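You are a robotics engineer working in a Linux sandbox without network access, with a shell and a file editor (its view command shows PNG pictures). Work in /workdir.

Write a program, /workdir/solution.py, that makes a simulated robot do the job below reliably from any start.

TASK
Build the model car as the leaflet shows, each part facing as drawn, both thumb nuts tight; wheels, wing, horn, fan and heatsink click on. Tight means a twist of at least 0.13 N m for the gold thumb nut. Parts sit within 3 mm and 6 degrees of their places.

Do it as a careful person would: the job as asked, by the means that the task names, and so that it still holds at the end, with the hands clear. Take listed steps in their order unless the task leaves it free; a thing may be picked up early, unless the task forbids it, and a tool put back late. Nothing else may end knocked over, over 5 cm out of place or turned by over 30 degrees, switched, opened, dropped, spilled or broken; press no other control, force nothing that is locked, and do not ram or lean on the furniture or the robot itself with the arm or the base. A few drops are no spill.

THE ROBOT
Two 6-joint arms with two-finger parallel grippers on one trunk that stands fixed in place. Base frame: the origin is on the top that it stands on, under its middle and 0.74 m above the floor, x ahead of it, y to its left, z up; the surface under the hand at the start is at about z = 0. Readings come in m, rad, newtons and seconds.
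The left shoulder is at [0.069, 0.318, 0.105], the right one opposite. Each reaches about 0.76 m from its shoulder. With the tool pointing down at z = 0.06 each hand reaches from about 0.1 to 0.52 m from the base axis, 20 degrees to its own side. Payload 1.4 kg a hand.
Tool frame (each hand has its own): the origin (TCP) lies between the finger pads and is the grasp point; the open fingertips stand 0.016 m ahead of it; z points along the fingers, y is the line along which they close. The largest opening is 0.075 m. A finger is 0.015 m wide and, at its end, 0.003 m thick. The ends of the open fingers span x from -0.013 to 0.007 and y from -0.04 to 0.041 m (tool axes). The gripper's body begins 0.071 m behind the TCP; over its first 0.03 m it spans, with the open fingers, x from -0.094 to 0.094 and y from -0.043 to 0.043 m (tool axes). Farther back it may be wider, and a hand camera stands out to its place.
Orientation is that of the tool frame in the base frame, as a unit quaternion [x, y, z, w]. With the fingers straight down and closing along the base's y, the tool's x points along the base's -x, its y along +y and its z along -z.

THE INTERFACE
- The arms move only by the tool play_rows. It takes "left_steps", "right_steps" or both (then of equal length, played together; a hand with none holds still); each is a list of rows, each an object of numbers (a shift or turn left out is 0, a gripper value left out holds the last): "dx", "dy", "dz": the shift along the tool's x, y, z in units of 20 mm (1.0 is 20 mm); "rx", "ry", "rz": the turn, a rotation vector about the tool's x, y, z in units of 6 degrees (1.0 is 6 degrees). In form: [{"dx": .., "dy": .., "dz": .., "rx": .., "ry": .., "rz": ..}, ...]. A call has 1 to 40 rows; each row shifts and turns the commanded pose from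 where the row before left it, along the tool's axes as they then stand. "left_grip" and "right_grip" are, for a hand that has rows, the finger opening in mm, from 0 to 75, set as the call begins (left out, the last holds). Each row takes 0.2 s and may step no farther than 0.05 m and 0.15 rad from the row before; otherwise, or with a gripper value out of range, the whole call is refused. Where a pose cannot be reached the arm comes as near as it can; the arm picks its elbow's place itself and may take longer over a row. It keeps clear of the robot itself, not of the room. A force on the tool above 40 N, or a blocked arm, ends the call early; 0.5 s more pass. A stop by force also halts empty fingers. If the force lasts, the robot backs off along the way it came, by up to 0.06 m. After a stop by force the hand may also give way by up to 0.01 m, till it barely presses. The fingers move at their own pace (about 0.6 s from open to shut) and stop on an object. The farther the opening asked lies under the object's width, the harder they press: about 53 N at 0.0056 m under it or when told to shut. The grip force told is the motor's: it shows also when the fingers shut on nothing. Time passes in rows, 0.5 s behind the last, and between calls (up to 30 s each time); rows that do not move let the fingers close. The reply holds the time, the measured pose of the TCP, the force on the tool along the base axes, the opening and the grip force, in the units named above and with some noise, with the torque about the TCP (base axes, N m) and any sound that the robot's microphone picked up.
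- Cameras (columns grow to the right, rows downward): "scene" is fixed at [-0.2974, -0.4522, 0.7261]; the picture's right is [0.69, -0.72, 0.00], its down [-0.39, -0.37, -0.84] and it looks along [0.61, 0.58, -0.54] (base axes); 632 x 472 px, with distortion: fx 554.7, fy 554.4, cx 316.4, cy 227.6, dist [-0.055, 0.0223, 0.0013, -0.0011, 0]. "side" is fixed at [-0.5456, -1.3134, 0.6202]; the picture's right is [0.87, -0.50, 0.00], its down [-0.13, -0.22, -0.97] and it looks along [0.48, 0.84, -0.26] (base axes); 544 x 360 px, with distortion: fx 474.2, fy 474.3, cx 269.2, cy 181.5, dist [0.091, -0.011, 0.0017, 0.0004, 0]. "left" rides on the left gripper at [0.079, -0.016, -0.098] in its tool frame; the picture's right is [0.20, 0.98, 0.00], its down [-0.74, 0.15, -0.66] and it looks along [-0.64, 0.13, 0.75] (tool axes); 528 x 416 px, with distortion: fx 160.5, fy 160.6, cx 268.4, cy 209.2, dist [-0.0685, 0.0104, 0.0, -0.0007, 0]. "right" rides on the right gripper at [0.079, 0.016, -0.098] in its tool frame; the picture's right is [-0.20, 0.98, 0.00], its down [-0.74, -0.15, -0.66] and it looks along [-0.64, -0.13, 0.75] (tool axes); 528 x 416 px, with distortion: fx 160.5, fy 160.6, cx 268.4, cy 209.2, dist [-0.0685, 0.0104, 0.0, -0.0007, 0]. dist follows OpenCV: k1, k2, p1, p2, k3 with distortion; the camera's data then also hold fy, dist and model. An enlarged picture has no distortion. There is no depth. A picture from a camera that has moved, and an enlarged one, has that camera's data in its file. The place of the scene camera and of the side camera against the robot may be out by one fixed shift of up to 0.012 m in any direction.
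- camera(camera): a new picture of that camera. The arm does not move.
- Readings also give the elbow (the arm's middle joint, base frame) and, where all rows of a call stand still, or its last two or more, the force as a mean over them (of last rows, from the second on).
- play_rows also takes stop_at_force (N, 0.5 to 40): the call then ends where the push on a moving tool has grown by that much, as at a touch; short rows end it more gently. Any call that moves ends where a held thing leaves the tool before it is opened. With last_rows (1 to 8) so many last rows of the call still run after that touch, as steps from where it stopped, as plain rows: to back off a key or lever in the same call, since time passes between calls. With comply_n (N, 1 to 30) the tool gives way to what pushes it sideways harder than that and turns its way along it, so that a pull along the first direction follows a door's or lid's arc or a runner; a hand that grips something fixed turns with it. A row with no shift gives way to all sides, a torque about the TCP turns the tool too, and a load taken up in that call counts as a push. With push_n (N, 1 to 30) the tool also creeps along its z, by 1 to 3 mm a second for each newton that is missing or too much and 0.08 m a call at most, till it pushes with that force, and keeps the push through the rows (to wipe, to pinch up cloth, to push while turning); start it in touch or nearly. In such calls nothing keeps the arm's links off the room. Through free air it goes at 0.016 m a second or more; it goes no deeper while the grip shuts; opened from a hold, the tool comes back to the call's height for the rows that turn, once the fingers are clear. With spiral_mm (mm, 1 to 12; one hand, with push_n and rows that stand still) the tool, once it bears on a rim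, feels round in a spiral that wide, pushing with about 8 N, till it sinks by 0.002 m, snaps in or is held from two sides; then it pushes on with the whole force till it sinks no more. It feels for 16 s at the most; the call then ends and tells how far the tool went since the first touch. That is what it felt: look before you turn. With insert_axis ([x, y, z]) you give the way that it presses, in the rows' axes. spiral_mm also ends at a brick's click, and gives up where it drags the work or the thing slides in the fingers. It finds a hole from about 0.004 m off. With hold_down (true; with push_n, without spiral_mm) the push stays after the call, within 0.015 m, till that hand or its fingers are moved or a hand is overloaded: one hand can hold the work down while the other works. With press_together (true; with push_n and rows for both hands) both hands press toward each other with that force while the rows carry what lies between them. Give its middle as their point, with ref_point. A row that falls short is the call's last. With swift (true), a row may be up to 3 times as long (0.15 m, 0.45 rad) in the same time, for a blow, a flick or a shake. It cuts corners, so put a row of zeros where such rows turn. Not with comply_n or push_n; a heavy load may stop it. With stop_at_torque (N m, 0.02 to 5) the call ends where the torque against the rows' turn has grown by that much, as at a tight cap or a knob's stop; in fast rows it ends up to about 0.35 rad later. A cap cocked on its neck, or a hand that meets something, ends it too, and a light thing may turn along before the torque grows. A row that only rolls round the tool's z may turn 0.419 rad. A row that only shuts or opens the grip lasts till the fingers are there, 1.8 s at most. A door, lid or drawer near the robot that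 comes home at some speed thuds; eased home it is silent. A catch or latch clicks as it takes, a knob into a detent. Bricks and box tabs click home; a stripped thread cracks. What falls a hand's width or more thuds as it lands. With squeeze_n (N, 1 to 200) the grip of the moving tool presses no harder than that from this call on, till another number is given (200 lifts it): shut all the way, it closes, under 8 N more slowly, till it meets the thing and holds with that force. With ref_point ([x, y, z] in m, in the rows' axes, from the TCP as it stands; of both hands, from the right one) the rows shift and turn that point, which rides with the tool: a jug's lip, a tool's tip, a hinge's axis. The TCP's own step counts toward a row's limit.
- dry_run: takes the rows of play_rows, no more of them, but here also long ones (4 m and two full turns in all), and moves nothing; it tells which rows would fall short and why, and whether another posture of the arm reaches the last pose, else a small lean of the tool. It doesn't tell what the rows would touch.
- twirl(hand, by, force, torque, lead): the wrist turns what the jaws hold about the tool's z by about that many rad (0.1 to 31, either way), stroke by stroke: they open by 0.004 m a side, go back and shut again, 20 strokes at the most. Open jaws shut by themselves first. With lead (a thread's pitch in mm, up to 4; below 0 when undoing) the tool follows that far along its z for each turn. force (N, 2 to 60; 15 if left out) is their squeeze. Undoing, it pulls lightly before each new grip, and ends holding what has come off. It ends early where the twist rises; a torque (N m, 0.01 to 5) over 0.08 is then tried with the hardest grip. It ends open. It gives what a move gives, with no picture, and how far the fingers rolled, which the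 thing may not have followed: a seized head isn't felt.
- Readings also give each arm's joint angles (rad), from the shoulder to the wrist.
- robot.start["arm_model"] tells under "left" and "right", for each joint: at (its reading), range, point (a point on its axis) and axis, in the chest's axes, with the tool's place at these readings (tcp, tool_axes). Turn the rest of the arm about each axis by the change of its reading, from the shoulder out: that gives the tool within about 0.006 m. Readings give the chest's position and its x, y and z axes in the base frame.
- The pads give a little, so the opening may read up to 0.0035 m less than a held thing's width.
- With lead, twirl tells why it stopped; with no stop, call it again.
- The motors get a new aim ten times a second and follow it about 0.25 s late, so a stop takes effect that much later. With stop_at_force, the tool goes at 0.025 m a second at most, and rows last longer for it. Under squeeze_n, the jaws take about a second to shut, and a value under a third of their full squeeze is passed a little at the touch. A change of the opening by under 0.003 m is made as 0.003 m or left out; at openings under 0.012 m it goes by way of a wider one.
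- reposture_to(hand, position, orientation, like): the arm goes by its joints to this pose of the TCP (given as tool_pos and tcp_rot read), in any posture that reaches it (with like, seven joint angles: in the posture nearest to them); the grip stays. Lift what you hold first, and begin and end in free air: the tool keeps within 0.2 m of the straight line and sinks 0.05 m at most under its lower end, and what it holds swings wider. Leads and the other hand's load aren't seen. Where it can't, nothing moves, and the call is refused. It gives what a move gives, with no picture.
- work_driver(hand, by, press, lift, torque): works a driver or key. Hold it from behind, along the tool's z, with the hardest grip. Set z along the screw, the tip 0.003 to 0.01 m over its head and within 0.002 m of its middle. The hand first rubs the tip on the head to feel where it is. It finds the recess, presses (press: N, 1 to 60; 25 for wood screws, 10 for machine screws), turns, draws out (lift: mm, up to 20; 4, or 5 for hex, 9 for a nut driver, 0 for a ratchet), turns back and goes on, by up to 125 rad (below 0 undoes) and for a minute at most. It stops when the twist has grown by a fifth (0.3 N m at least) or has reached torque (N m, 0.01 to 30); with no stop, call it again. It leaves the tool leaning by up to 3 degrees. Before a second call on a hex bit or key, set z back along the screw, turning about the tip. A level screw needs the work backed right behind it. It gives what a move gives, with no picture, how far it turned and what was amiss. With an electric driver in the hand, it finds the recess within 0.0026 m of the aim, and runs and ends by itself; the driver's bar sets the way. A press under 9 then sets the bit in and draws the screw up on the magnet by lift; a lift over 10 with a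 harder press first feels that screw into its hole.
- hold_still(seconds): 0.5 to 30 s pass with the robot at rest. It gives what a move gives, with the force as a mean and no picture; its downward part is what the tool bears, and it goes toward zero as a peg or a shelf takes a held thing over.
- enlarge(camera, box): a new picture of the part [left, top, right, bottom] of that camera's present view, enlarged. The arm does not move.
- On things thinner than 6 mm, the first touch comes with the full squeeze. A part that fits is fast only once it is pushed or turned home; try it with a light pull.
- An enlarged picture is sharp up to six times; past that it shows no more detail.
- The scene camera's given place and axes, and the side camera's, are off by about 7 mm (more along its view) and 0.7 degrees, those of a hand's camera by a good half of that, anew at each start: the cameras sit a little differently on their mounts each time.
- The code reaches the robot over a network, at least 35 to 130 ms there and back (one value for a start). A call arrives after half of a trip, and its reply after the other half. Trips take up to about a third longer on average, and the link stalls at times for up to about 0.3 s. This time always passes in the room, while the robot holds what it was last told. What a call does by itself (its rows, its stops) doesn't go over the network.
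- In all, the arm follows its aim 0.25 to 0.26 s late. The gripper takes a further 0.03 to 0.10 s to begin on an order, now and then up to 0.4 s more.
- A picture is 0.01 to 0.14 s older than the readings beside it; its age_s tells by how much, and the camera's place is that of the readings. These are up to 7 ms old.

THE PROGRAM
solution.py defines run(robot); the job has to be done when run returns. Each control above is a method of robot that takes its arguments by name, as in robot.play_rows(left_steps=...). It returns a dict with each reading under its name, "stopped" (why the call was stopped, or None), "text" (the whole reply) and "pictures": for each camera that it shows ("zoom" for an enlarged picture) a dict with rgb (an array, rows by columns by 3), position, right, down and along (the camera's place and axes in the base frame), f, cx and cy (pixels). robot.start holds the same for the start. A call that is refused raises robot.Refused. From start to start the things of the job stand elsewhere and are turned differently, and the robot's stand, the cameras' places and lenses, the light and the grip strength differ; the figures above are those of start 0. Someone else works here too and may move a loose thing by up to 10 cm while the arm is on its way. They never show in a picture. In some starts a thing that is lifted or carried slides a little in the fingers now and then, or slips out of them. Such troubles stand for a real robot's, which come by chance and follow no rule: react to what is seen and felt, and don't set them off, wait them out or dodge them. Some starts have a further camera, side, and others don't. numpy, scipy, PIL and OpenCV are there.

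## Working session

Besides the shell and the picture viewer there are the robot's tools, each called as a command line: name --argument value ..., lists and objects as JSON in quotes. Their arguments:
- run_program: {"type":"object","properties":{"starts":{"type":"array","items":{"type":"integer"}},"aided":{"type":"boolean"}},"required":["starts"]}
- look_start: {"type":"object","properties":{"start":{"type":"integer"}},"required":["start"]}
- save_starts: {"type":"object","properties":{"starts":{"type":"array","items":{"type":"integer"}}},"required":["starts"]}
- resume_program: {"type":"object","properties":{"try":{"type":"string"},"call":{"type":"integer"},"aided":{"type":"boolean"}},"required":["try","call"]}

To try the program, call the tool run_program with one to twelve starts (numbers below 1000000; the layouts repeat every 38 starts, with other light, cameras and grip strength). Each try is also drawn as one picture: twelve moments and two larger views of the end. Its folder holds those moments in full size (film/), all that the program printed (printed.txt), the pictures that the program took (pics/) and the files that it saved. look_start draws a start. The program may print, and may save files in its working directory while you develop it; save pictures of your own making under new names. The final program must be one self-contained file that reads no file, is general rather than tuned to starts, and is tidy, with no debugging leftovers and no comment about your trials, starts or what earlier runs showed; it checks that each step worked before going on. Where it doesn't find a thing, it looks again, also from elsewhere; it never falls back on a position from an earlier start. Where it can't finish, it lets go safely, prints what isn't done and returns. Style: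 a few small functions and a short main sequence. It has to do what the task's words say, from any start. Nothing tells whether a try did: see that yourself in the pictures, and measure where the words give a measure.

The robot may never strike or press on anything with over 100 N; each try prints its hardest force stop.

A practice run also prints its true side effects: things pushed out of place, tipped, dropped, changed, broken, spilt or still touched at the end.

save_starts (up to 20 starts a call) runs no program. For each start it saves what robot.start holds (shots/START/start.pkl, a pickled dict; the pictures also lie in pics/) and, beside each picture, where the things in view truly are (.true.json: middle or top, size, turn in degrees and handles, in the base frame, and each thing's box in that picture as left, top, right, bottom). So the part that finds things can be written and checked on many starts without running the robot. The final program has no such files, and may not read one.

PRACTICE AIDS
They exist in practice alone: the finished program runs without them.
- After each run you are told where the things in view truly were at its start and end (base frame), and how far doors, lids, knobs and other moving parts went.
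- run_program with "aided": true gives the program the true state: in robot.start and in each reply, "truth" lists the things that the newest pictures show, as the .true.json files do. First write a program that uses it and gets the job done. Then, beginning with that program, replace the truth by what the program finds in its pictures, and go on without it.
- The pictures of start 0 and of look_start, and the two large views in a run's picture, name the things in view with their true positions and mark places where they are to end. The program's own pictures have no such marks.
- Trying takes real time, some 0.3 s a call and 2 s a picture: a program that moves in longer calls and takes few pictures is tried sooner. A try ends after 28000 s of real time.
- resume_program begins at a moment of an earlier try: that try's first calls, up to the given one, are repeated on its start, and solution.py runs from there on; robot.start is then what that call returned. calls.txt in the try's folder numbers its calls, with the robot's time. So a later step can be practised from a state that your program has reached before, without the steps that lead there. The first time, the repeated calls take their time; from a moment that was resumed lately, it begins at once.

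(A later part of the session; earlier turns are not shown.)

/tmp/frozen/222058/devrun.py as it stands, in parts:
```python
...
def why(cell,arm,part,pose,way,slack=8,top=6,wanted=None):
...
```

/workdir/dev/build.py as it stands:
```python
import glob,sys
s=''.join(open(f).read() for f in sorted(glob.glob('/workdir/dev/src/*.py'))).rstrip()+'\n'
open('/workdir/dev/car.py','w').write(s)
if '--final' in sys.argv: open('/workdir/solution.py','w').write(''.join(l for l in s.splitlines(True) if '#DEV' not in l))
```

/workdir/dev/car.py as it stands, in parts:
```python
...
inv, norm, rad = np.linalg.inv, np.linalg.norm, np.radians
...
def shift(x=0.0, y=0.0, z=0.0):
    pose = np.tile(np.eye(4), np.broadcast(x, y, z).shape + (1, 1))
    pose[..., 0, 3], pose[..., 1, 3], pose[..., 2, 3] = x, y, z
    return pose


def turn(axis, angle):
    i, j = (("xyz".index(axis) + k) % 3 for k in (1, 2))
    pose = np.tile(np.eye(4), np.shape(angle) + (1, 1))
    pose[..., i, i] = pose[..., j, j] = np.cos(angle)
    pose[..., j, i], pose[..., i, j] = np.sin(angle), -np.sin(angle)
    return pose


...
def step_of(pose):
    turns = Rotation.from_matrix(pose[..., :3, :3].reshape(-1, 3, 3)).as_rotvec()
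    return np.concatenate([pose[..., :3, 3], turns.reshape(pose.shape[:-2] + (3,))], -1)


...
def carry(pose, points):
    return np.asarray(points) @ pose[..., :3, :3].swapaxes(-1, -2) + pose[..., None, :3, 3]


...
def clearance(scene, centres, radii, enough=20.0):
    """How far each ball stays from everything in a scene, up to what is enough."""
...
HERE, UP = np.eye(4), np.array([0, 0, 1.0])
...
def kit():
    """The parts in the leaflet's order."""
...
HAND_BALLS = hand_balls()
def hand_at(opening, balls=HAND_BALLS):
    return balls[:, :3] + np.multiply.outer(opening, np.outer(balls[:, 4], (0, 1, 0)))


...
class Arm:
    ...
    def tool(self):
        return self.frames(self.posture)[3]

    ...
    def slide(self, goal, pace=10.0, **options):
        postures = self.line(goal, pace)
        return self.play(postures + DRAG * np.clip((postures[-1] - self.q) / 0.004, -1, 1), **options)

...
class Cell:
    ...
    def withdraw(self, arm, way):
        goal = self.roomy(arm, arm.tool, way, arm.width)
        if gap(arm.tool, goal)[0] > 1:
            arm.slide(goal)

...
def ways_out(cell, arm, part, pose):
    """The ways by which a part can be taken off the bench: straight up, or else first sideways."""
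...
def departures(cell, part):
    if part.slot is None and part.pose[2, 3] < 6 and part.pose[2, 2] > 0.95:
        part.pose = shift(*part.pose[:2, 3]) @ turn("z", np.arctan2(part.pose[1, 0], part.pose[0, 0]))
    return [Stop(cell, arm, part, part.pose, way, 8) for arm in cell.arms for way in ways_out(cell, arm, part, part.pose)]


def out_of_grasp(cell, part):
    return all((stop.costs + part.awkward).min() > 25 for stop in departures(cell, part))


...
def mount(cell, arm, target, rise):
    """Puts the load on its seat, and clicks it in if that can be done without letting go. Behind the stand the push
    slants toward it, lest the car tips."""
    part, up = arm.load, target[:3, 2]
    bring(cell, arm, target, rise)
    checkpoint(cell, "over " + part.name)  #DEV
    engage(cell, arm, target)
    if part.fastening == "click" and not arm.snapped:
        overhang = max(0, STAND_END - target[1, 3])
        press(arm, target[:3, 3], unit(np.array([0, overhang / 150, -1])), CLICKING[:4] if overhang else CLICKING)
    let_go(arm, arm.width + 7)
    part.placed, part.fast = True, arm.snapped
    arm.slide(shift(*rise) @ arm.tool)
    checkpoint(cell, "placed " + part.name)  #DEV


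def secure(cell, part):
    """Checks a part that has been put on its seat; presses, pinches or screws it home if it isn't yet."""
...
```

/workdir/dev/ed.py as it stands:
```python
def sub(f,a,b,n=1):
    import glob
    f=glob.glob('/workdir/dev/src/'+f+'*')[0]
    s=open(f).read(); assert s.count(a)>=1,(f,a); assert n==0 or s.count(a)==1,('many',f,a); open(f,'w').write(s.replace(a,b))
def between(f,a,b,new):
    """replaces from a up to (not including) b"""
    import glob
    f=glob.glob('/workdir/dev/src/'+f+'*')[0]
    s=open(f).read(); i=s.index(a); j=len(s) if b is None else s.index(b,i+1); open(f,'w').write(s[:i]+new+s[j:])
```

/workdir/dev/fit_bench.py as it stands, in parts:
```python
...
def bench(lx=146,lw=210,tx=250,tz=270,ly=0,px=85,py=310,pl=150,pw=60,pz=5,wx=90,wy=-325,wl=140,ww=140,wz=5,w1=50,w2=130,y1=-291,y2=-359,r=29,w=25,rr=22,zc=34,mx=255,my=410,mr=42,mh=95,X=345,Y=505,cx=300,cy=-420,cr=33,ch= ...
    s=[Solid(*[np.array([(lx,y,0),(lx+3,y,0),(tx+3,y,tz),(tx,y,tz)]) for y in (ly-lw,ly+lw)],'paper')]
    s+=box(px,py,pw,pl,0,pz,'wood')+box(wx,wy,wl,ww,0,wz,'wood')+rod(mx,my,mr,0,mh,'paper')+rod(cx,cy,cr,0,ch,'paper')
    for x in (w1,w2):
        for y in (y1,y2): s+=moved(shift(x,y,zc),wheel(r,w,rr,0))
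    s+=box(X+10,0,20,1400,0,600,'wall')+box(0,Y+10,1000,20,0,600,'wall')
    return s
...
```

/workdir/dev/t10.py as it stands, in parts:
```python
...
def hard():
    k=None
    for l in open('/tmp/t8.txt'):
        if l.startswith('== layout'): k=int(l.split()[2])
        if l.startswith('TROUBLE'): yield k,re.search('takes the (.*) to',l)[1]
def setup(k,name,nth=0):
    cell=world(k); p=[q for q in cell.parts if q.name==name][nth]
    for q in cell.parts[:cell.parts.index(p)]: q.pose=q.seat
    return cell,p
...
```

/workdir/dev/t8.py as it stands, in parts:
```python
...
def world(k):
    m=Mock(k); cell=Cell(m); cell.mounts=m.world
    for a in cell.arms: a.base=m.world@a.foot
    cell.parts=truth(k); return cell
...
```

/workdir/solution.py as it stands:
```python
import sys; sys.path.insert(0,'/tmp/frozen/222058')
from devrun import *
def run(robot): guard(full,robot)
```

run_program --starts '[79,82,97]'

```text
start 79: the program ran to its end; ended at 2233 s after 1904 calls; force stops 0; side effects: none; picture: runs/042_start79/film.png
truly, at the start (base frame, m): car motor middle [0.164, -0.159, 0.022], turned 29.0 degrees; steering servo middle [0.299, -0.022, 0.017], turned 84.0 degrees; yellow receiver middle [0.443, 0.379, 0.009], turned 71.0 degrees; green speed controller middle [0.081, 0.133, 0.012], turned 83.0 degrees; hardcase battery middle [0.23, -0.308, 0.012], turned -1.0 degrees; battery strap middle [0.245, -0.07, 0.012], turned -90.0 degrees; front bumper middle [0.332, 0.314, 0.008], turned 12.0 degrees; body post middle [0.475, 0.29, 0.04], turned -90.0 degrees; body post middle [0.475, 0.24, 0.04], turned -90.0 degrees; aerial tube middle [0.474, 0.187, 0.061], turned -90.0 degrees; motor heatsink middle [0.466, -0.259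, 0.009], turned -58.0 degrees; steering horn middle [0.548, 0.321, 0.006], turned 118.0 degrees; cooling fan middle [0.521, 0.373, 0.006], turned 112.0 degrees; gold thumb nut middle [0.274, 0.122, 0.007], turned 160.0 degrees; gold thumb nut middle [0.323, 0.124, 0.007], turned -104.0 degrees; rear wing middle [0.232, -0.425, 0.011], turned -63.0 degrees
truly, at the end (base frame, m): car motor middle [0.385, -0.195, 0.055], turned -90.0 degrees; steering servo middle [0.42, -0.001, 0.05], turned -90.0 degrees; yellow receiver middle [0.42, -0.055, 0.042], turned -90.0 degrees; green speed controller middle [0.421, -0.111, 0.045], turned 91.0 degrees; hardcase battery middle [0.362, -0.076, 0.045], turned 90.0 degrees; battery strap middle [0.363, -0.076, 0.059], turned -90.0 degrees; front bumper middle [0.389, 0.096, 0.041], turned -90.0 degrees; body post middle [0.359, 0.091, 0.068], turned -135.0 degrees; body post middle [0.419, 0.091, 0.068], turned 76.0 degrees; aerial tube middle [0.434, -0.153, 0.089], turned -89.0 degrees; motor heatsink middle [0.393, -0.195, 0.08], turned 92.0 degrees; steering horn middle [0.412, 0.009, 0.067], turned -90.0 degrees; cooling fan middle [0.421, -0.111, 0.059], turned 1.0 degrees; gold thumb nut middle [0.362, -0.135, 0.068], turned 50.0 degrees; gold thumb nut middle [0.362, -0.017, 0.068], turned 0.0 degrees; rear wing middle [0.391, -0.262, 0.107], turned -89.0 degrees

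start 82: the program ran to its end; ended at 664 s after 674 calls; force stops 0; side effects: none; picture: runs/042_start82/film.png
truly, at the start (base frame, m): car motor middle [0.153, -0.189, 0.022], turned -46.0 degrees; steering servo middle [0.275, 0.366, 0.017], turned 27.0 degrees; yellow receiver middle [0.259, 0.449, 0.009], turned -137.0 degrees; green speed controller middle [0.224, 0.562, 0.012], turned 137.0 degrees; hardcase battery middle [0.117, 0.114, 0.012], turned 148.0 degrees; battery strap middle [0.245, 0.13, 0.012], turned -90.0 degrees; front bumper middle [0.368, 0.427, 0.008], turned -163.0 degrees; body post middle [0.475, 0.49, 0.04], turned -90.0 degrees; body post middle [0.475, 0.44, 0.04], turned -90.0 degrees; aerial tube middle [0.474, 0.387, 0.061], turned -90.0 degrees; motor heatsink middle [0.491, -0.321, 0.009], turned -113.0 degrees; steering horn middle [0.236, 0.257, 0.006], turned -95.0 degrees; cooling fan middle [0.382, 0.326, 0.006], turned 42.0 degrees; gold thumb nut middle [0.322, 0.559, 0.007], turned 40.0 degrees; gold thumb nut middle [0.611, 0.402, 0.007], turned 10.0 degrees; rear wing middle [0.294, -0.056, 0.011], turned 180.0 degrees
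truly, at the end (base frame, m): car motor middle [0.384, 0.004, 0.055], turned -90.0 degrees; steering servo middle [0.421, 0.198, 0.05], turned -90.0 degrees; yellow receiver middle [0.421, 0.144, 0.042], turned 90.0 degrees; green speed controller middle [0.421, 0.088, 0.045], turned 90.0 degrees; hardcase battery middle [0.362, 0.123, 0.045], turned 90.0 degrees; battery strap middle [0.245, 0.13, 0.012], turned -90.0 degrees; front bumper middle [0.368, 0.427, 0.008], turned -163.0 degrees; body post middle [0.475, 0.49, 0.04], turned -90.0 degrees; body post middle [0.475, 0.44, 0.04], turned -90.0 degrees; aerial tube middle [0.474, 0.387, 0.061], turned -90.0 degrees; motor heatsink middle [0.491, -0.321, 0.009], turned -113.0 degrees; steering horn middle [0.236, 0.257, 0.006], turned -95.0 degrees; cooling fan middle [0.382, 0.326, 0.006], turned 42.0 degrees; gold thumb nut middle [0.322, 0.559, 0.007], turned 40.0 degrees; gold thumb nut middle [0.611, 0.402, 0.007], turned 10.0 degrees; rear wing middle [0.294, -0.056, 0.011], turned 180.0 degrees

start 97: the program ran to its end; ended at 1829 s after 1453 calls; force stops 0; side effects: none; picture: runs/042_start97/film.png
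truly, at the start (base frame, m): car motor middle [0.22, -0.328, 0.022], turned -87.0 degrees; steering servo middle [0.273, 0.14, 0.017], turned -167.0 degrees; yellow receiver middle [0.352, 0.194, 0.009], turned 2.0 degrees; green speed controller middle [0.386, 0.386, 0.012], turned 50.0 degrees; hardcase battery middle [0.148, -0.088, 0.012], turned -175.0 degrees; battery strap middle [0.245, -0.07, 0.012], turned -90.0 degrees; front bumper middle [0.537, 0.259, 0.008], turned 3.0 degrees; body post middle [0.475, 0.29, 0.04], turned -90.0 degrees; body post middle [0.475, 0.24, 0.04], turned -90.0 degrees; aerial tube middle [0.474, 0.187, 0.061], turned -90.0 degrees; motor heatsink middle [0.168, -0.192, 0.009], turned 167.0 degrees; steering horn middle [0.101, 0.165, 0.006], turned 153.0 degrees; cooling fan middle [0.338, 0.135, 0.006], turned 37.0 degrees; gold thumb nut middle [0.194, 0.08, 0.007], turned 119.0 degrees; gold thumb nut middle [0.225, 0.331, 0.007], turned -154.0 degrees; rear wing middle [0.319, -0.403, 0.011], turned 7.0 degrees
truly, at the end (base frame, m): car motor middle [0.383, -0.194, 0.055], turned -90.0 degrees; steering servo middle [0.42, 0.0, 0.05], turned -90.0 degrees; yellow receiver middle [0.42, -0.054, 0.042], turned 90.0 degrees; green speed controller middle [0.42, -0.11, 0.045], turned -90.0 degrees; hardcase battery middle [0.362, -0.075, 0.045], turned -90.0 degrees; battery strap middle [0.362, -0.075, 0.059], turned -90.0 degrees; front bumper middle [0.39, 0.096, 0.041], turned -90.0 degrees; body post middle [0.359, 0.092, 0.068], turned -120.0 degrees; body post middle [0.419, 0.092, 0.068], turned -120.0 degrees; aerial tube middle [0.439, -0.151, 0.089], turned -112.0 degrees; motor heatsink middle [0.391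, -0.194, 0.08], turned -90.0 degrees; steering horn middle [0.412, 0.01, 0.067], turned -89.0 degrees; cooling fan middle [0.42, -0.11, 0.059], turned 0.0 degrees; gold thumb nut middle [0.361, -0.134, 0.068], turned 159.0 degrees; gold thumb nut middle [0.362, -0.016, 0.068], turned -146.0 degrees; rear wing middle [0.389, -0.261, 0.107], turned -89.0 degrees
```

```bash
cd /workdir; N=14 dev/sm 042; grep FITTED runs/042_start79/log.txt | tr '\n' ' ' | cut -c1-900
```

```text
== 042_start79 fitted 20 [1904 t2232 c244] END 20 []
[453] CMP receiver MISSING [array([ 53., 449.])]
[453] CMP fan MISSING [array([131., 443.])]
[1524] the fingers missed the body post
== 042_start82 fitted 5 [674 t663 c149] END 5 ['fan']
[199] NOTE left None ["left hand out of reach, approached as far as the arm can: row 8 (row 8: the arm would m
[423] CMP battery MISSING [array([-273., -16.])]
[423] CMP heatsink MISSING [array([ 101., -451.])]
[423] CMP thumb nut MISSING [array([-68., 429.]), array([221., 272.])]
[635] the fan is not where it was
[672] no grasp takes the fan to its seat
[672] GIVEUP fan
== 042_start97 fitted 16 [1453 t1828 c189] END 16 ['wheel']
[268] the motor is not where it was
[374] the fan is not where it was
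[949] the left arm can't reach that far
[1447] the wheel is not on its seat
[1451] no grasp takes the wheel to its seat
[1451] GIVEUP wheel
[509 t442 c115] FITTED servo [614 t536 c130] FITTED receiver [651 t582 c135] FITTED speed controller [690 t629 c143] FITTED motor [738 t674 c146] FITTED battery [824 t787 c157] FITTED fan [879 t857 c162] FITTED horn [950 t940 c167] FITTED heatsink [976 t976 c172] FITTED bumper [1008 t1008 c174] FITTED strap [1282 t1374 c184] FITTED thumb nut [1415 t1649 c193] FITTED thumb nut [1479 t1729 c198] FITTED wing [1513 t1770 c204] FITTED aerial [1582 t1849 c214] FITTED body post [1619 t1884 c217] FITTED body post [1685 t1960 c223] FITTED wheel [1737 t2029 c232] FITTED wheel [1835 t2143 c236] FITTED wheel [1901 t2221 c244] FITTED wheel 
```

View /workdir/runs/042_start79/film.png

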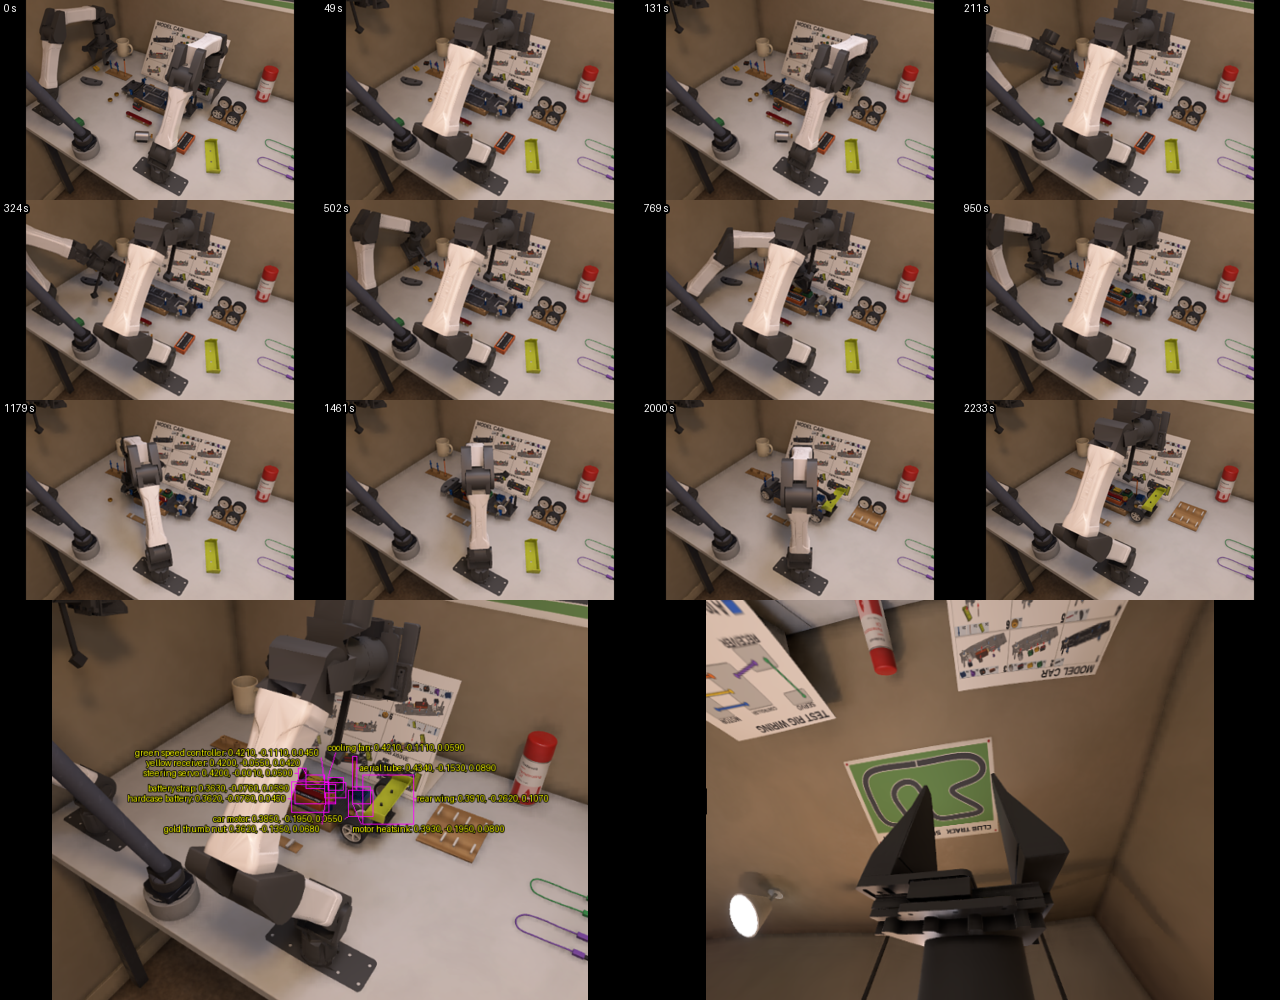

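```bash
cd /workdir; for d in runs/042*; do echo $d $(ls -l --time-style=+%T $d/v001* | head -1 | awk '{print $6}') $(ls -l --time-style=+%T $d/log.txt | awk '{print $6}') pics $(ls $d/pics | wc -l); done; du -sh runs | tail -1; df -h /workdir | tail -1; cut -d' ' -f2- runs/042_start79/calls.txt | head -3;  awk '{print $2}' runs/042_start79/calls.txt | sort | uniq -c | sort -rn | head
```

```text
runs/042_start79 22:21:25 23:03:09 pics 1204
runs/042_start82 22:21:24 22:32:31 pics 726
runs/042_start97 22:21:27 22:54:19 pics 508
4.2G	runs
/dev/vda        252G  5.8G   76G   8% /
5.2 s play_rows
6.0 s reposture_to
9.8 s play_rows
      1 999.2
      1 998.1
      1 997.1
      1 997.0
      1 995.8
      1 995.6
      1 994.8
      1 992.5
      1 992.3
      1 990.9
```

```bash
cd /workdir; grep -n "fan" runs/042_start82/log.txt | sed 's/  */ /g' | cut -c1-220 | tail -22; echo; tail -22 runs/042_start97/log.txt | sed 's/  */ /g' | cut -c1-170
```

```text
443:[651 t627 c136] suspect orange [134.79 236.79 8. ] [('fan', 0.01)] [158.6 236.4 0.08 0.06 -0.14 60.69]
444:[652 t627 c136] suspect orange [165.64 217.27 8. ] [('fan', 0.01)] [172.11 219.3 -2.05 0.04 0.03 -3.15]
445:[653 t627 c137] suspect dark [116.77 347.4 8. ] [('fan', 0.0)] 
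446:[654 t627 c137] suspect dark [133.7 281.3 8. ] [('fan', 0.0)] 
447:[655 t627 c137] suspect dark [ 8.08 191.88 8. ] [('fan', 0.05)] [ -6.71 184.57 -0.24 0.04 0.16 -2.88]
448:[656 t627 c137] suspect dark [220.87 352.95 8. ] [('fan', 0.0)] 
449:[657 t627 c138] suspect dark [ -8.19 193.38 8. ] [('fan', 0.06)] [ -8.41 185.57 -3. 0. -0.07 55.54]
450:[658 t627 c138] suspect dark [210.97 281.74 8. ] [('fan', 0.0)] [218.13 271.68 -3.6 0.35 0.22 100.46]
451:[659 t627 c138] suspect dark [262.08 246.42 8. ] [('fan', 0.0)] 
452:[659 t627 c138] view left 170 0.41 1510 ['fan']
453:[663 t634 c139] suspect orange [ -5.15 195.57 8. ] [('fan', 0.59)] [ -6.97 195.24 0.2 -0.24 0.04 40.84]
455:[663 t634 c140] direct fan 12.46 ideal 3.85 [8.2 inf]
456:[663 t634 c140] plan fan left total 12.35 [-250.73 -84.39] way [15.32 12.86 40. ] width 28 tilt 24.0 awk 1.91 6.3 0.99
457:[668 t643 c141] look fan [0.13 0.04 0.08] [ 2.89 -0.43 0.49 0.27 -0.1 -1.64] at [ -4.5 196.8 0.49 0.3 -0. 39.21]
458:[668 t643 c141] TROUBLE the fan is not where it was
459:[672 t651 c142] suspect orange [ 0.6 196.15 8. ] [('fan', 0.65)] [ -6.89 194.38 -0.47 -0.18 -0.15 41.79]
461:[672 t651 c142] direct fan inf ideal 3.85 [inf inf]
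462:[672 t651 c145] TROUBLE no grasp takes the fan to its seat
463:[672 t651 c146] direct fan inf ideal 3.85 [inf inf]
464:[672 t651 c149] TROUBLE no grasp takes the fan to its seat
465:[672 t651 c149] GIVEUP fan
466:[674 t663 c149] END 5 ['fan']

[1414 t1754 c151] in hand 0.65 [-0.04 -0.03 -0.12 0.44 -0.22 -0.25]
[1414 t1754 c151] pushed [-0.64 -0.24 0.42 -2.33 -0.64 -0.08]
[1418 t1758 c151] sight right 0.41 tcp off [ 0.09 -1.9 0.28 0.11 0.15 0.12]
[1418 t1758 c151] INSPECT wheel [0.33 0.24 0.33 0.24] 0.33 [ 1.13 -0.5 6.89 -4.96 -5.51 0.9 ]
[1419 t1760 c152] pinch right 466 1.18 [ 0.17 0. -0.98] [ 62.73 39.42 63.78 67.74 10.86 -29.17]
[1423 t1766 c153] sight right 0.5 tcp off [ 0.44 0.87 0.49 -0.17 -0. 0.15]
[1429 t1771 c153] sight right 0.53 tcp off [-0.89 -0.45 -0.43 0.05 -0.07 -0.08]
[1437 t1779 c153] at [-0.63 -0.2 -1.49]
[1439 t1780 c153] pinched 38.2 [ 4.51 0.6 -0.32] 57.8
[1444 t1784 c153] sight right 0.43 tcp off [ 0.49 -0.19 -0.37 -0.04 -0. 0.15]
[1444 t1784 c153] INSPECT wheel [0.02 0.03 0.01 0.03] 0.08 [ 0.1 -0.01 3.14 6.42 5.61 0.1 ]
[1447 t1787 c154] sight right 0.49 tcp off [ 0.08 -0.43 0.46 -0.02 0.08 0.01]
[1447 t1787 c155] INSPECT wheel [0.07 0.21 0.07 0.09] 0.2 [ -1.38 -1.23 -10.56 0.19 -10.24 0.36]
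[1447 t1787 c155] TROUBLE the wheel is not on its seat
[1451 t1792 c155] suspect dark [-87.61 114.91 8. ] [('wheel', 0.58)] [-92.91 97.9 -0.89 0.15 0.08 1.12]
[1451 t1792 c155] view right 136 0.36 1508 []
[1451 t1792 c159] direct wheel inf ideal 6.07 [inf inf]
[1451 t1792 c172] TROUBLE no grasp takes the wheel to its seat
[1451 t1792 c175] direct wheel inf ideal 6.07 [inf inf]
[1451 t1792 c189] TROUBLE no grasp takes the wheel to its seat
[1451 t1792 c189] GIVEUP wheel
[1453 t1828 c189] END 16 ['wheel']
```

```bash
cd /workdir; for d in runs/040* runs/0[0-3]*_start*; do f=$(ls $d/v001* 2>/dev/null| head -1); [ -n "$f" ] && echo $(basename $d) $(ls -l --time-style=+%T $f | awk '{print $6}'); done | awk '{split($1,a,"_"); c[a[1]]=c[a[1]]" "$2; n[a[1]]++} END{for(k in c) if(n[k]>4) print k, c[k]}'; grep -A12 "pushed" runs/042_start79/log.txt | grep "pinch\|INSPECT wheel\|snap" | sed 's/  */ /g' | cut -c1-170; grep -B14 "1414.*pushed" runs/042_start97/log.txt | sed 's/  */ /g' | cut -c1-150; ls runs/042_start97/v*jpg | tail -14 | xargs -n1 basename | tr '\n' ' '; cat dev/mv
```

```text
040  21:46:15 21:46:32 21:46:10 21:46:11 21:46:16
[819 t782 c157] NOTE left None ['heard: snap'] F [-1.9, 1.6, 16.0]
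[874 t851 c162] NOTE right None ['heard: snap'] F [5.2, 4.9, 16.8]
[913 t895 c165] NOTE right None ['heard: snap'] F [1.9, -2.9, 16.6]
[1468 t1715 c198] NOTE right None ['heard: snap'] F [-0.1, 0.8, 18.3]
[1658 t1928 c221] INSPECT wheel [0.34 0.35 0.65 0.32] 0.65 [ 2.56 -0.23 6.62 -5.03 -8.74 0.38]
[1662 t1932 c222] INSPECT wheel [1.07 1.06 1.08 1.1 ] 0.79 [-1.04 2.52 5.39 -2.77 -4.18 0.73]
[1662 t1932 c223] pinch right 646 0.47 [ 0.17 0.05 -0.98] [ 59.57 35.37 69.59 64.72 6.57 -27.23]
[1681 t1956 c223] NOTE right None ['heard: snap'] F [-0.4, 0.3, 0.8]
[1681 t1956 c223] pinched 41.4 [ 3.14 0.95 -0.14] 58.3
[1717 t1998 c229] INSPECT wheel [0.34 0.4 0.58 0.24] 0.58 [ 2.01 -0.14 5.45 -5.11 -12. -0.07]
[1721 t2005 c230] INSPECT wheel [1.14 1.14 1.13 0.68] 0.76 [ 1.2 0.01 5.43 -6.43 -8.2 -0.16]
[1721 t2005 c232] pinch right 258 0.95 [ 0.22 0. -0.97] [ 29.52 -8.04 126. 48.62 6.02 -58.03]
[1733 t2025 c232] NOTE right None ['heard: snap'] F [-0.2, -0.4, -1.0]
[1733 t2025 c232] pinched 42.0 [4.07 0.26 1.22] 58.3
[1815 t2120 c235] INSPECT wheel [0.79 0.81 0.79 0.65] 0.79 [ 1.54 0.06 3.5 4.1 -7.89 -1.74]
[1815 t2120 c236] pinch right 236 0.8 [-0.12 0.58 -0.8 ] [ 32.95 52.35 43.25 67.23 -34.59 -52.01]
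[1831 t2140 c236] NOTE right None ['heard: snap'] F [1.6, 0.9, -0.2]
[1831 t2140 c236] pinched 41.8 [-3.21 -1.61 -3.94] 58.1
[1878 t2185 c239] INSPECT wheel [0.44 0.38 0.83 0.4 ] 0.79 [ 1.54 -0.58 3.7 3.96 -10.05 0.02]
[1882 t2189 c240] INSPECT wheel [1.23 1.25 1.24 1.2 ] 0.67 [ 0.55 -0.57 5.02 1.06 -6.93 -0.08]
[1882 t2189 c240] pinch right 10 3.02 [-0.07 0.84 -0.54] [-14.17 49.67 75.52 80.22 -51.76 63.35]
[1898 t2218 c243] NOTE right None ['heard: snap'] F [-1.4, -0.8, -0.4]
[1898 t2218 c243] pinched 41.2 [-3.75 0.21 -0.53] 57.8
[1389 t1724 c146] look wheel [0.56 0.57] [-1.29 -0.68 -2.42 -0.1 -0.56 0.85] at [ 64.92 -291.68 32.71 -0.75 -90.56 0.59]
[1391 t1726 c146] look wheel [0.66 0.66] [-0.65 1.52 -0.15 -0.45 -0.36 0.83] at [ 65.08 -290.18 32.03 -1.76 -90.92 0.88]
[1395 t1731 c146] gripped 24.2 of 25 opening 49 near [ 0. 0. 32.08] [ 0.21 -0. -2.21]
[1397 t1732 c149] slid? 0.49 0.54 [ 0.47 0.01 -3.33 0.53 -5.43 -0.02]
[1397 t1732 c149] in hand 0.49 [ 0.41 -0.21 -0.98 0.59 -0.51 0.15]
[1401 t1744 c150] sight right 0.39 tcp off [-1.61 0.96 0.08 0.24 -0.19 0.25]
[1401 t1744 c150] in hand 0.61 [-0.11 -0.05 -0.4 -0.22 -0.31 0.28]
[1405 t1747 c150] sight right 0.41 tcp off [-0.84 0.51 0.39 -0.1 0.05 -0.05]
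[1405 t1747 c150] in hand 0.65 [ 0.04 0.01 -0.2 -0.06 -0.34 0.09]
[1407 t1749 c150] aligned [-0.3 -0.03 16.88 0.08 -0.06 0.09]
[1410 t1752 c150] entering [-0.22 0.14 12.78 -0.01 -0.23 0.09]
[1412 t1754 c150] bore 5 moved [11.85 -0.45 1.64] 2.91 F [-3.9, 1.2, -1.9]
[1414 t1754 c151] sight right 0.38 tcp off [-0.78 1.22 0.37 -0.37 -0.01 -0.34]
[1414 t1754 c151] in hand 0.65 [-0.04 -0.03 -0.12 0.44 -0.22 -0.25]
[1414 t1754 c151] pushed [-0.64 -0.24 0.42 -2.33 -0.64 -0.08]
v240_hand_wheel.jpg v241_sight.jpg v242_hand_wheel.jpg v243_sight.jpg v244_hand_wheel.jpg v245_sight.jpg v246_seated_wheel.jpg v247_pinch.jpg v248_pinch.jpg v249_sight.jpg v250_seated_wheel.jpg v251_seated_wheel.jpg v252_wide.jpg v253_dark_wheel_0.58.jpg #!/bin/bash
# mv run cols scale n n n ... : montage of numbered pictures
d=$(ls -d /workdir/runs/*$1* | tail -1); c=$2; s=$3; shift 3; f=""
for n in "$@"; do f="$f $(ls $d/v$(printf %03d $n)_*.jpg)"; done
python3 /workdir/dev/mont.py /tmp/a.png $c $s $f
```

```bash
cd /workdir; dev/mv 042_start97 3 0.8 244 246 247 248 250 251
```

```text
(no output)
```

View /tmp/a.png

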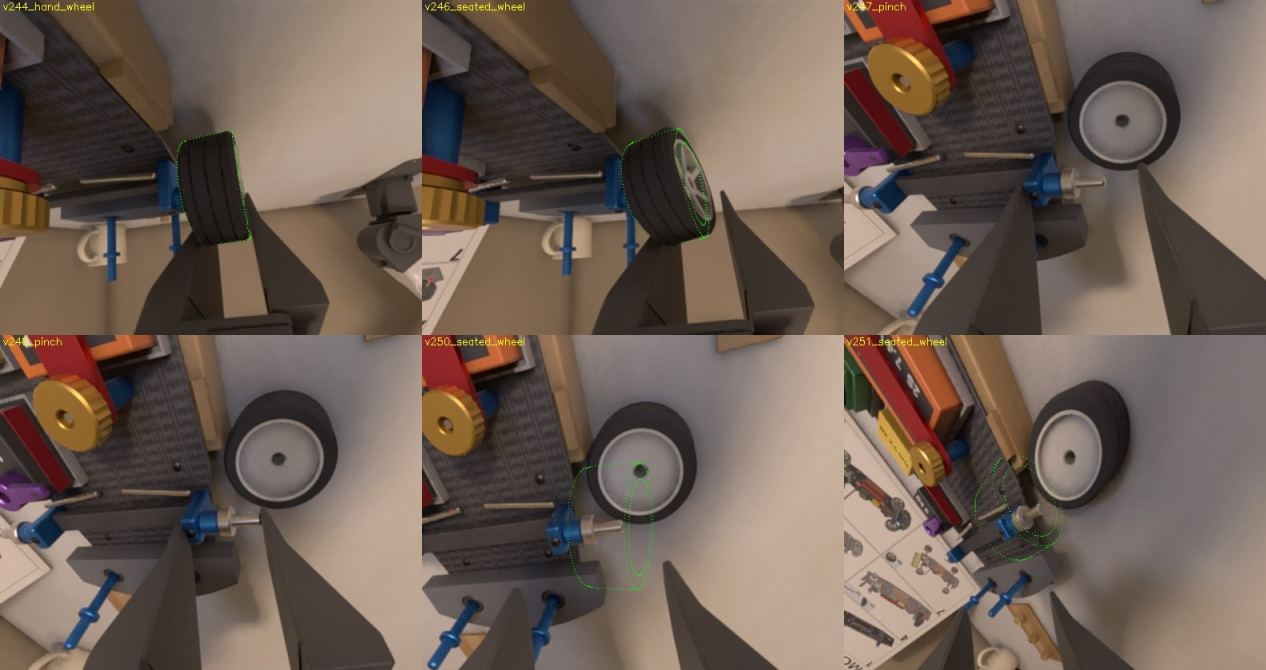

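```bash
cd /workdir; export OMP_NUM_THREADS=1; python3 - <<'E'
import sys; sys.path.insert(0,'dev')
from ed import *
sub('90','''    part.placed, part.fast = True, arm.snapped
    arm.slide(shift(*rise) @ arm.tool)
''','''    part.placed, part.fast = True, arm.snapped
    if abs(up @ arm.tool[:3, 1]) < 0.3:
        arm.slide(shift(*rise) @ arm.tool)
    else:
        cell.withdraw(arm, -arm.tool[:3, 2])
''')
E
python3 dev/build.py; cd dev; cat t8.py | head -30; timeout 560 python3 t10.py 2>&1 | cut -c1-120
```

```text
from mock import *
car.DEVS['save']=False
def world(k):
    m=Mock(k); cell=Cell(m); cell.mounts=m.world
    for a in cell.arms: a.base=m.world@a.foot
    cell.parts=truth(k); return cell
if __name__=='__main__':
  for k in map(int,sys.argv[1:]):
    cell=world(k); print('== layout',k)
    for p in cell.parts[:13]:
        if p.pose is not None:
            try:
                for _ in range(3):
                    s,e,g=plan(cell,p); p.pose=e.pose
                    if e.pose is p.seat: break
            except Trouble as t: print('TROUBLE',t)
        p.pose=p.seat
1 bumper [165. 388.] feet [509, 872] ROD_RAC:27 ways 1 0 [inf inf]
2 heatsink [113. -65.] feet [555, 516] ROOM:22 CHASSIS:27 ways 1 0 [inf inf]
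2 bumper [169. 373.] feet [509, 862] ROD_RAC:23 ways 1 0 [inf inf]
4 speed co [247. 250.] feet [605, 971] ROOM:25 ways 1 0 [inf inf]
4 fan [ 36. 470.] feet [542, 1065] ROOM:22 ways 1 0 [inf inf]
4 heatsink [ -45. -120.] feet [342, 500] CHASSIS:14 motor:18 ways 7 30 [inf inf]
5 battery [ -54. -180.] feet [314, 528] CHASSIS:6 motor:25 ways 7 40 [inf inf]
7 receiver [-27. 167.] feet [320, 582] CHASSIS:14 ways 9 40 [inf inf]
7 horn [-77. -43.] feet [402, 383] CHASSIS:2 battery:28 ways 1 0 [inf inf]
8 bumper [-76. 456.] feet [593, 1164] ROOM:32 ways 1 0 [inf inf]
8 wing [  58. -164.] feet [397, 645] CHASSIS:3 RACKS:21 ways 1 60 [inf inf]
9 receiver [115. 448.] feet [617, 1120] ways 1 0 [inf inf]
9 bumper [187. 292.] feet [584, 1014] ROOM:25 ways 1 0 [inf inf]
10 receiver [193. 400.] feet [745, 1245] ROOM:12 ways 1 0 [inf inf]
10 speed co [ 46. 447.] feet [689, 1236] ROOM:39 ways 1 0 [inf inf]
10 thumb nu [149. 299.] feet [643, 1135] ROD_RAC:23 ways 1 0 [inf inf]
12 battery [  52. -164.] feet [294, 588] CHASSIS:6 motor:18 ways 2 50 [inf inf]
13 horn [ -88. -127.] feet [283, 514] CHASSIS:25 ways 1 0 [inf inf]
14 heatsink [ 309. -322.] feet [942, 646] ROOM:29 ways 1 0 [inf inf]
15 motor [ 220. -263.] feet [766, 554] ROOM:16 RACKS:37 ways 1 0 [inf inf]
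17 servo [195. 418.] feet [659, 1128] ROOM:18 ways 1 0 [inf inf]
18 thumb nu [ -32. -174.] feet [535, 336] CHASSIS:16 motor:31 ways 9 30 [inf inf]
19 thumb nu [ 22. 153.] feet [414, 520] CHASSIS:16 bumper:19 ways 9 50 [inf inf]
22 bumper [165. 368.] feet [635, 1114] ROD_RAC:27 ROOM:27 ways 1 0 [inf inf]
23 speed co [206. 308.] feet [537, 833] ROOM:29 ways 1 0 [inf inf]
24 horn [ 72. 104.] feet [435, 592] CHASSIS:7 servo:37 ways 9 20 [inf inf]
24 heatsink [ 208. -245.] feet [745, 545] ROOM:17 RACKS:25 ways 1 0 [inf inf]
25 fan [165. 465.] feet [633, 1111] ROOM:29 ways 1 0 [inf inf]
25 bumper [-58. 151.] feet [284, 733] CHASSIS:9 ways 8 30 [inf inf]
26 speed co [ 94. 441.] feet [572, 1119] ROD_RAC:35 ways 1 0 [inf inf]
27 bumper [-34. 425.] feet [517, 1083] ROD_RAC:36 ways 1 0 [inf inf]
29 speed co [  8. 169.] feet [352, 776] CHASSIS:6 ways 9 40 [inf inf]
29 bumper [126. 457.] feet [598, 1087] ROOM:24 ways 1 0 [inf inf]
30 heatsink [  62. -153.] feet [654, 400] CHASSIS:14 motor:32 ways 9 30 [inf inf]
30 thumb nu [ -52. -125.] feet [568, 297] CHASSIS:16 motor:30 ways 9 20 [inf inf]
31 receiver [196. 382.] feet [526, 807] ROOM:23 ways 1 0 [inf inf]
31 bumper [-68. 185.] feet [321, 491] CHASSIS:16 ways 1 0 [inf inf]
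31 thumb nu [ -26. -140.] feet [594, 317] CHASSIS:16 motor:19 ways 9 50 [inf inf]
33 heatsink [ -23. -137.] feet [524, 294] CHASSIS:14 motor:16 ways 9 60 [inf inf]
34 horn [-11. 128.] feet [324, 731] CHASSIS:19 ways 9 50 [inf inf]
35 thumb nu [-37. 116.] feet [298, 620] CHASSIS:16 bumper:24 ways 8 40 [inf inf]
36 servo [ 74. 449.] feet [442, 877] ways 1 0 [inf inf]
36 heatsink [ -32. -169.] feet [531, 339] CHASSIS:14 motor:22 ways 9 50 [inf inf]
```

```bash
cd /workdir; export OMP_NUM_THREADS=1; python3 - <<'E'
import sys; sys.path.insert(0,'dev')
from ed import *
between('30','''        self.body.name = name  #DEV''','''    @property
    def middle''','''        self.body.name = name  #DEV
        self.grips, self.lean = grips, lean
        self.find_grasps([0])

    def find_grasps(self, skews):
        """Lists the poses of the hand on the part. Fingers that close on it askew can only take it to another place on the bench."""
        rows = []
        for (point, axis, width), flip, pitch, depth, skew in itertools.product(self.grips, (0, np.pi), rad(np.arange(0, 360, 12)), (6, 10, 13), skews):
            frame = turn("z", np.pi / 2) if axis == "x" else HERE if axis == "y" else turn("x", np.arctan2(axis[2], axis[1]))
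            frame = turn("z", skew) @ frame @ turn("y", pitch) @ turn("z", flip)
            if (flip == 0 or len(self.folds) % 2 or any(point[:2])) and not (skew and (frame[2, 2] > -0.4 or depth > 10)):
                awkward = (np.arccos(-frame[2, 2]) / 0.8) ** 2 + (depth - 6) ** 2 / 30 + norm(point[:2]) / 15 + 12 * np.sqrt(abs(skew))
                rows.append((shift(*point) @ frame @ shift(3 - 0.4 * depth, 0, -depth), width, awkward, skew))
        grasps, widths, awkward, skews = (np.array(column, float) for column in zip(*rows))
        fits = np.zeros(len(rows), bool)
        for wider in range(14):
            untried = ~fits & (widths < 68) & ((skews != 0) | (wider == 0))
            fits[untried] = clearance([(self.body, HERE)], carry(grasps[untried], hand_at(widths[untried] + 3)), HAND_BALLS[:, 3]).min(1) > 0
            widths[~fits] += 3
        self.grasps, self.widths, self.awkward, self.skews = grasps[fits], widths[fits], awkward[fits], skews[fits]
        self.final = (-self.grasps[:, 2, 2] > np.cos(rad(self.lean + 1))) & (self.skews == 0)

''')
E
python3 dev/build.py; cat > dev/t13.py <<'E'
from t10 import *
import time
H=sorted(set(hard())|{(6,'fan')})
SK=rad([0,-15,15,-30,30,-45,45])
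def best(cell,p): return min([(s.costs+p.awkward).min() for s in departures(cell,p)] or [np.inf])
for k,name in H[int(sys.argv[1])::int(sys.argv[2])]:
  for nth in range(1+(name=='thumb nut')):
    cell,p=setup(k,name,nth)
    if p.pose is None or not out_of_grasp(cell,p) and k!=6: continue
    c0=world(k); p0=[q for q in c0.parts if q.name==name][nth]
    r=[best(c0,p0)]; t=time.time()
    if name!='thumb nut': p.find_grasps(SK); p0.find_grasps(SK); r+=[best(cell,p),best(c0,p0)]
    print(k,name[:8],p.middle[:2].round(),'early, skew, early skew',np.round(r),len(p.grasps),round(time.time()-t),flush=True)
E
cd dev; (timeout 560 python3 t13.py 0 2 > /tmp/a0.txt 2>&1 &  timeout 560 python3 t13.py 1 2 > /tmp/a1.txt 2>&1; wait); sort -n /tmp/a0.txt /tmp/a1.txt | sed 's/early, skew, early skew//; s/  */ /g'
```

```text
1 bumper [165. 388.] [inf 12. 12.] 324 0
2 bumper [169. 373.] [inf 11. 11.] 324 0
2 heatsink [113. -65.] [ 3. 10. 3.] 444 0
4 fan [ 36. 470.] [inf inf inf] 222 0
4 heatsink [ -45. -120.] [inf inf inf] 444 6
4 speed co [247. 250.] [inf inf inf] 444 0
5 battery [ -54. -180.] [inf 10. 10.] 726 8
7 horn [-77. -43.] [inf inf inf] 444 0
7 receiver [-27. 167.] [inf inf inf] 444 4
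8 bumper [-76. 456.] [inf inf inf] 324 0
8 wing [ 58. -164.] [inf 14. 14.] 530 6
9 bumper [187. 292.] [inf inf inf] 324 0
9 receiver [115. 448.] [inf 16. 16.] 444 0
10 receiver [193. 400.] [inf inf inf] 444 0
10 speed co [ 46. 447.] [inf inf inf] 444 0
10 thumb nu [149. 299.] [inf] 90 0
12 battery [ 52. -164.] [inf inf inf] 726 6
13 horn [ -88. -127.] [inf 14. 14.] 444 0
14 heatsink [ 309. -322.] [inf 16. 16.] 444 0
15 motor [ 220. -263.] [inf inf inf] 610 0
17 servo [195. 418.] [inf inf inf] 888 0
18 thumb nu [ -32. -174.] [inf] 90 0
19 thumb nu [ 22. 153.] [inf] 90 0
22 bumper [165. 368.] [inf inf inf] 324 0
23 speed co [206. 308.] [inf 10. 10.] 444 0
24 heatsink [ 208. -245.] [inf inf inf] 444 0
24 horn [ 72. 104.] [inf inf inf] 444 2
25 bumper [-58. 151.] [inf inf inf] 324 5
25 fan [165. 465.] [inf inf inf] 222 0
26 speed co [ 94. 441.] [inf 9. 9.] 444 0
27 bumper [-34. 425.] [inf 13. 13.] 324 0
29 bumper [126. 457.] [inf inf inf] 324 0
29 speed co [ 8. 169.] [inf inf inf] 444 5
30 heatsink [ 62. -153.] [inf inf inf] 444 5
30 thumb nu [ -52. -125.] [inf] 90 0
31 bumper [-68. 185.] [inf 14. 14.] 324 0
31 receiver [196. 382.] [inf 13. 13.] 444 0
31 thumb nu [ -26. -140.] [inf] 90 0
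33 heatsink [ -23. -137.] [inf inf inf] 444 7
34 horn [-11. 128.] [inf inf inf] 444 3
35 thumb nu [-37. 116.] [inf] 90 0
36 heatsink [ -32. -169.] [inf inf inf] 444 5
36 servo [ 74. 449.] [inf 8. 8.] 888 0
```

```bash
cd /workdir/dev; export OMP_NUM_THREADS=1; cat > t14.py <<'E'
from t10 import *
from devrun import why
SK=rad([0,-15,15,-30,30,-45,45])
for a in sys.argv[1:]:
    k,name,*n=a.split(':'); name=[p.name for p in kit() if p.name.startswith(name)][0]
    cell,p=setup(int(k),name,int(n[0]) if n else 0); p.find_grasps(SK)
    arm=min(cell.arms,key=lambda a:norm(p.middle[:2]-a.base[:2,3])); print('==',k,name,p.middle[:2].round(),'yaw',np.degrees(step_of(p.pose)[5]).round(),end=' ')
    why(cell,arm,p,p.pose,ways_out(cell,arm,p,p.pose)[0],top=2)
E
python3 t14.py 4:fan 4:speed 15:motor 17:servo 24:heat 25:fan 7:horn 10:thumb:0 10:thumb:1 10:speed 2>&1 | sed 's/  */ /g' | cut -c1-130
```

```text
== 4 fan [ 36. 470.] yaw -151.0 left reachable at 0: 152 all way: 137 of 888
 room -0.1 tilt 36.0 step 0 ball 60 [-83. 32. -74.] ROOM [ 42. 46. 66. 40. -25. -41.] own 2.4
 room -0.3 tilt 48.0 step 0 ball 72 [ 83. -15.86 -103. ] TABLE [ 42. 35. 92. 8. -23. -23.] own 3.9
== 4 speed controller [247. 250.] yaw 180.0 left reachable at 0: 64 all way: 58 of 888
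 room -0.6 tilt 48.0 step 4 ball 58 [-83. -32. -74.] ROOM [25. 61. 33. 53. 38. 44.] own 2.5
 room -3.5 tilt 48.0 step 0 ball 72 [ 83. -15.86 -103. ] ROD_RACK [25. 60. 45. 42. 38. 44.] own 3.9
== 15 motor [ 220. -263.] yaw 75.0 right reachable at 0: 89 all way: 70 of 610
 room -1.1 tilt 48.0 step 0 ball 72 [ 83. 16.01 -103. ] wheel [ 3. 35. 87. 12. -20. -19.] own 2.7
 room -3.2 tilt 48.0 step 0 ball 73 [ 50. 9.61 -118. ] wheel [ 3. 36. 87. 12. -20. -19.] own 2.6
== 17 servo [195. 418.] yaw -2.0 left reachable at 0: 49 all way: 45 of 888
 room -10.6 tilt 48.0 step 2 ball 72 [ 83. -15.73 -103. ] body post [36. 62. 40. 30. -5. -5.] own 2.5
 room -10.6 tilt 48.0 step 2 ball 72 [ 83. -15.73 -103. ] body post [36. 62. 40. 30. -5. -5.] own 3.0
== 24 heatsink [ 208. -245.] yaw 164.0 right reachable at 0: 145 all way: 127 of 888
 room -7.3 tilt 48.0 step 0 ball 72 [ 83. 16.25 -103. ] wheel [ 5. 35. 94. 5. -18. -17.] own 3.8
 room -7.8 tilt 36.0 step 0 ball 72 [ 83. 16.25 -103. ] wheel [ 4. 45. 69. 36. -22. -34.] own 3.0
== 25 fan [165. 465.] yaw -172.0 left reachable at 0: 48 all way: 48 of 888
 room -1.4 tilt 48.0 step 0 ball 72 [ 83. -16.29 -103. ] ROD_RACK [ 33. 59. 50. 28. -25. -25.] own 2.5
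 room -3.0 tilt 48.0 step 0 ball 60 [-83. 32. -74.] ROOM [41. 54. 60. 19. 14. 13.] own 2.8
== 7 horn [-77. -43.] yaw -80.0 right reachable at 0: 195 all way: 186 of 444
 room -6.8 tilt 24.0 step 0 ball 33 finger CHASSIS [ 62. 46. 73. 76. 19. -51.] own 3.2
 room -7.2 tilt 12.0 step 0 ball 25 finger CHASSIS [ 58. 37. 82. 67. 10. -56.] own 3.5
== 10 thumb nut [149. 299.] yaw 65.0 left reachable at 0: 270 all way: 225 of 5328
 room -11.4 tilt 48.0 step 0 ball 70 [ -44. 0. -105.] aerial [40. 57. 56. 19. -7. -6.] own 3.8
 room -11.4 tilt 48.0 step 0 ball 70 [ -44. 0. -105.] aerial [40. 57. 56. 19. -7. -6.] own 3.8
== 10 thumb nut [-201. -48.] yaw -19.0 left reachable at 0: 2702 all way: 2569 of 5328
 room 6.4 tilt 0.0 step 0 ball 1 finger TABLE [ 34. -12. 139. 53. -0. -7.] own 3.8
 room 6.4 tilt 0.0 step 0 ball 1 finger TABLE [ 38. -12. 139. 53. -0. -18.] own 3.9
== 10 speed controller [ 46. 447.] yaw 114.0 left reachable at 0: 28 all way: 24 of 888
 room -24.5 tilt 60.0 step 0 ball 72 [ 83. -15.76 -103. ] TABLE [ 51. 67. 41. 15. -28. -18.] own 2.5
 room -24.5 tilt 60.0 step 0 ball 72 [ 83. -15.76 -103. ] TABLE [61. 62. 51. 8. 19. 11.] own 2.6
```

look_start --start 4

```text
time_s: 0.0
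left_tool_pos: [0.1858, 0.6284, 0.1128]
left_tcp_rot: [-0.003, 1.0, 0.008, -0.004]
left_contact_force: [0.4, -0.7, 0.0]
left_ft_torque: [0.03, -0.01, -0.04]
left_width: 0.075
left_grasp_force: 0.0
left_joint angles: [-1.087, 0.368, 0.0, 1.435, 1.328, 1.585, -1.08]
left_elbow: [0.1141, 0.4021, 0.3508]
right_tool_pos: [0.3983, -0.2959, 0.1178]
right_tcp_rot: [-0.001, 1.0, 0.004, -0.016]
right_contact_force: [-0.6, 1.6, -0.4]
right_ft_torque: [0.01, 0.03, 0.05]
right_width: 0.075
right_grasp_force: 0.1
right_joint angles: [0.007, 0.463, 0.0, 1.286, 1.422, 1.562, 0.005]
right_elbow: [0.1982, -0.2989, 0.3409]
chest position: [-0.0001, -0.0003, 0.1052]
chest axes: [[1.0, 0.0, 0.0], [0.0, 1.0, 0.0], [0.0, 0.0, 1.0]]
pictures: runs/043_start4/pics/000_scene.png, runs/043_start4/pics/000_right.png, runs/043_start4/pics/000_left.png, runs/043_start4/pics/000_side.png
```

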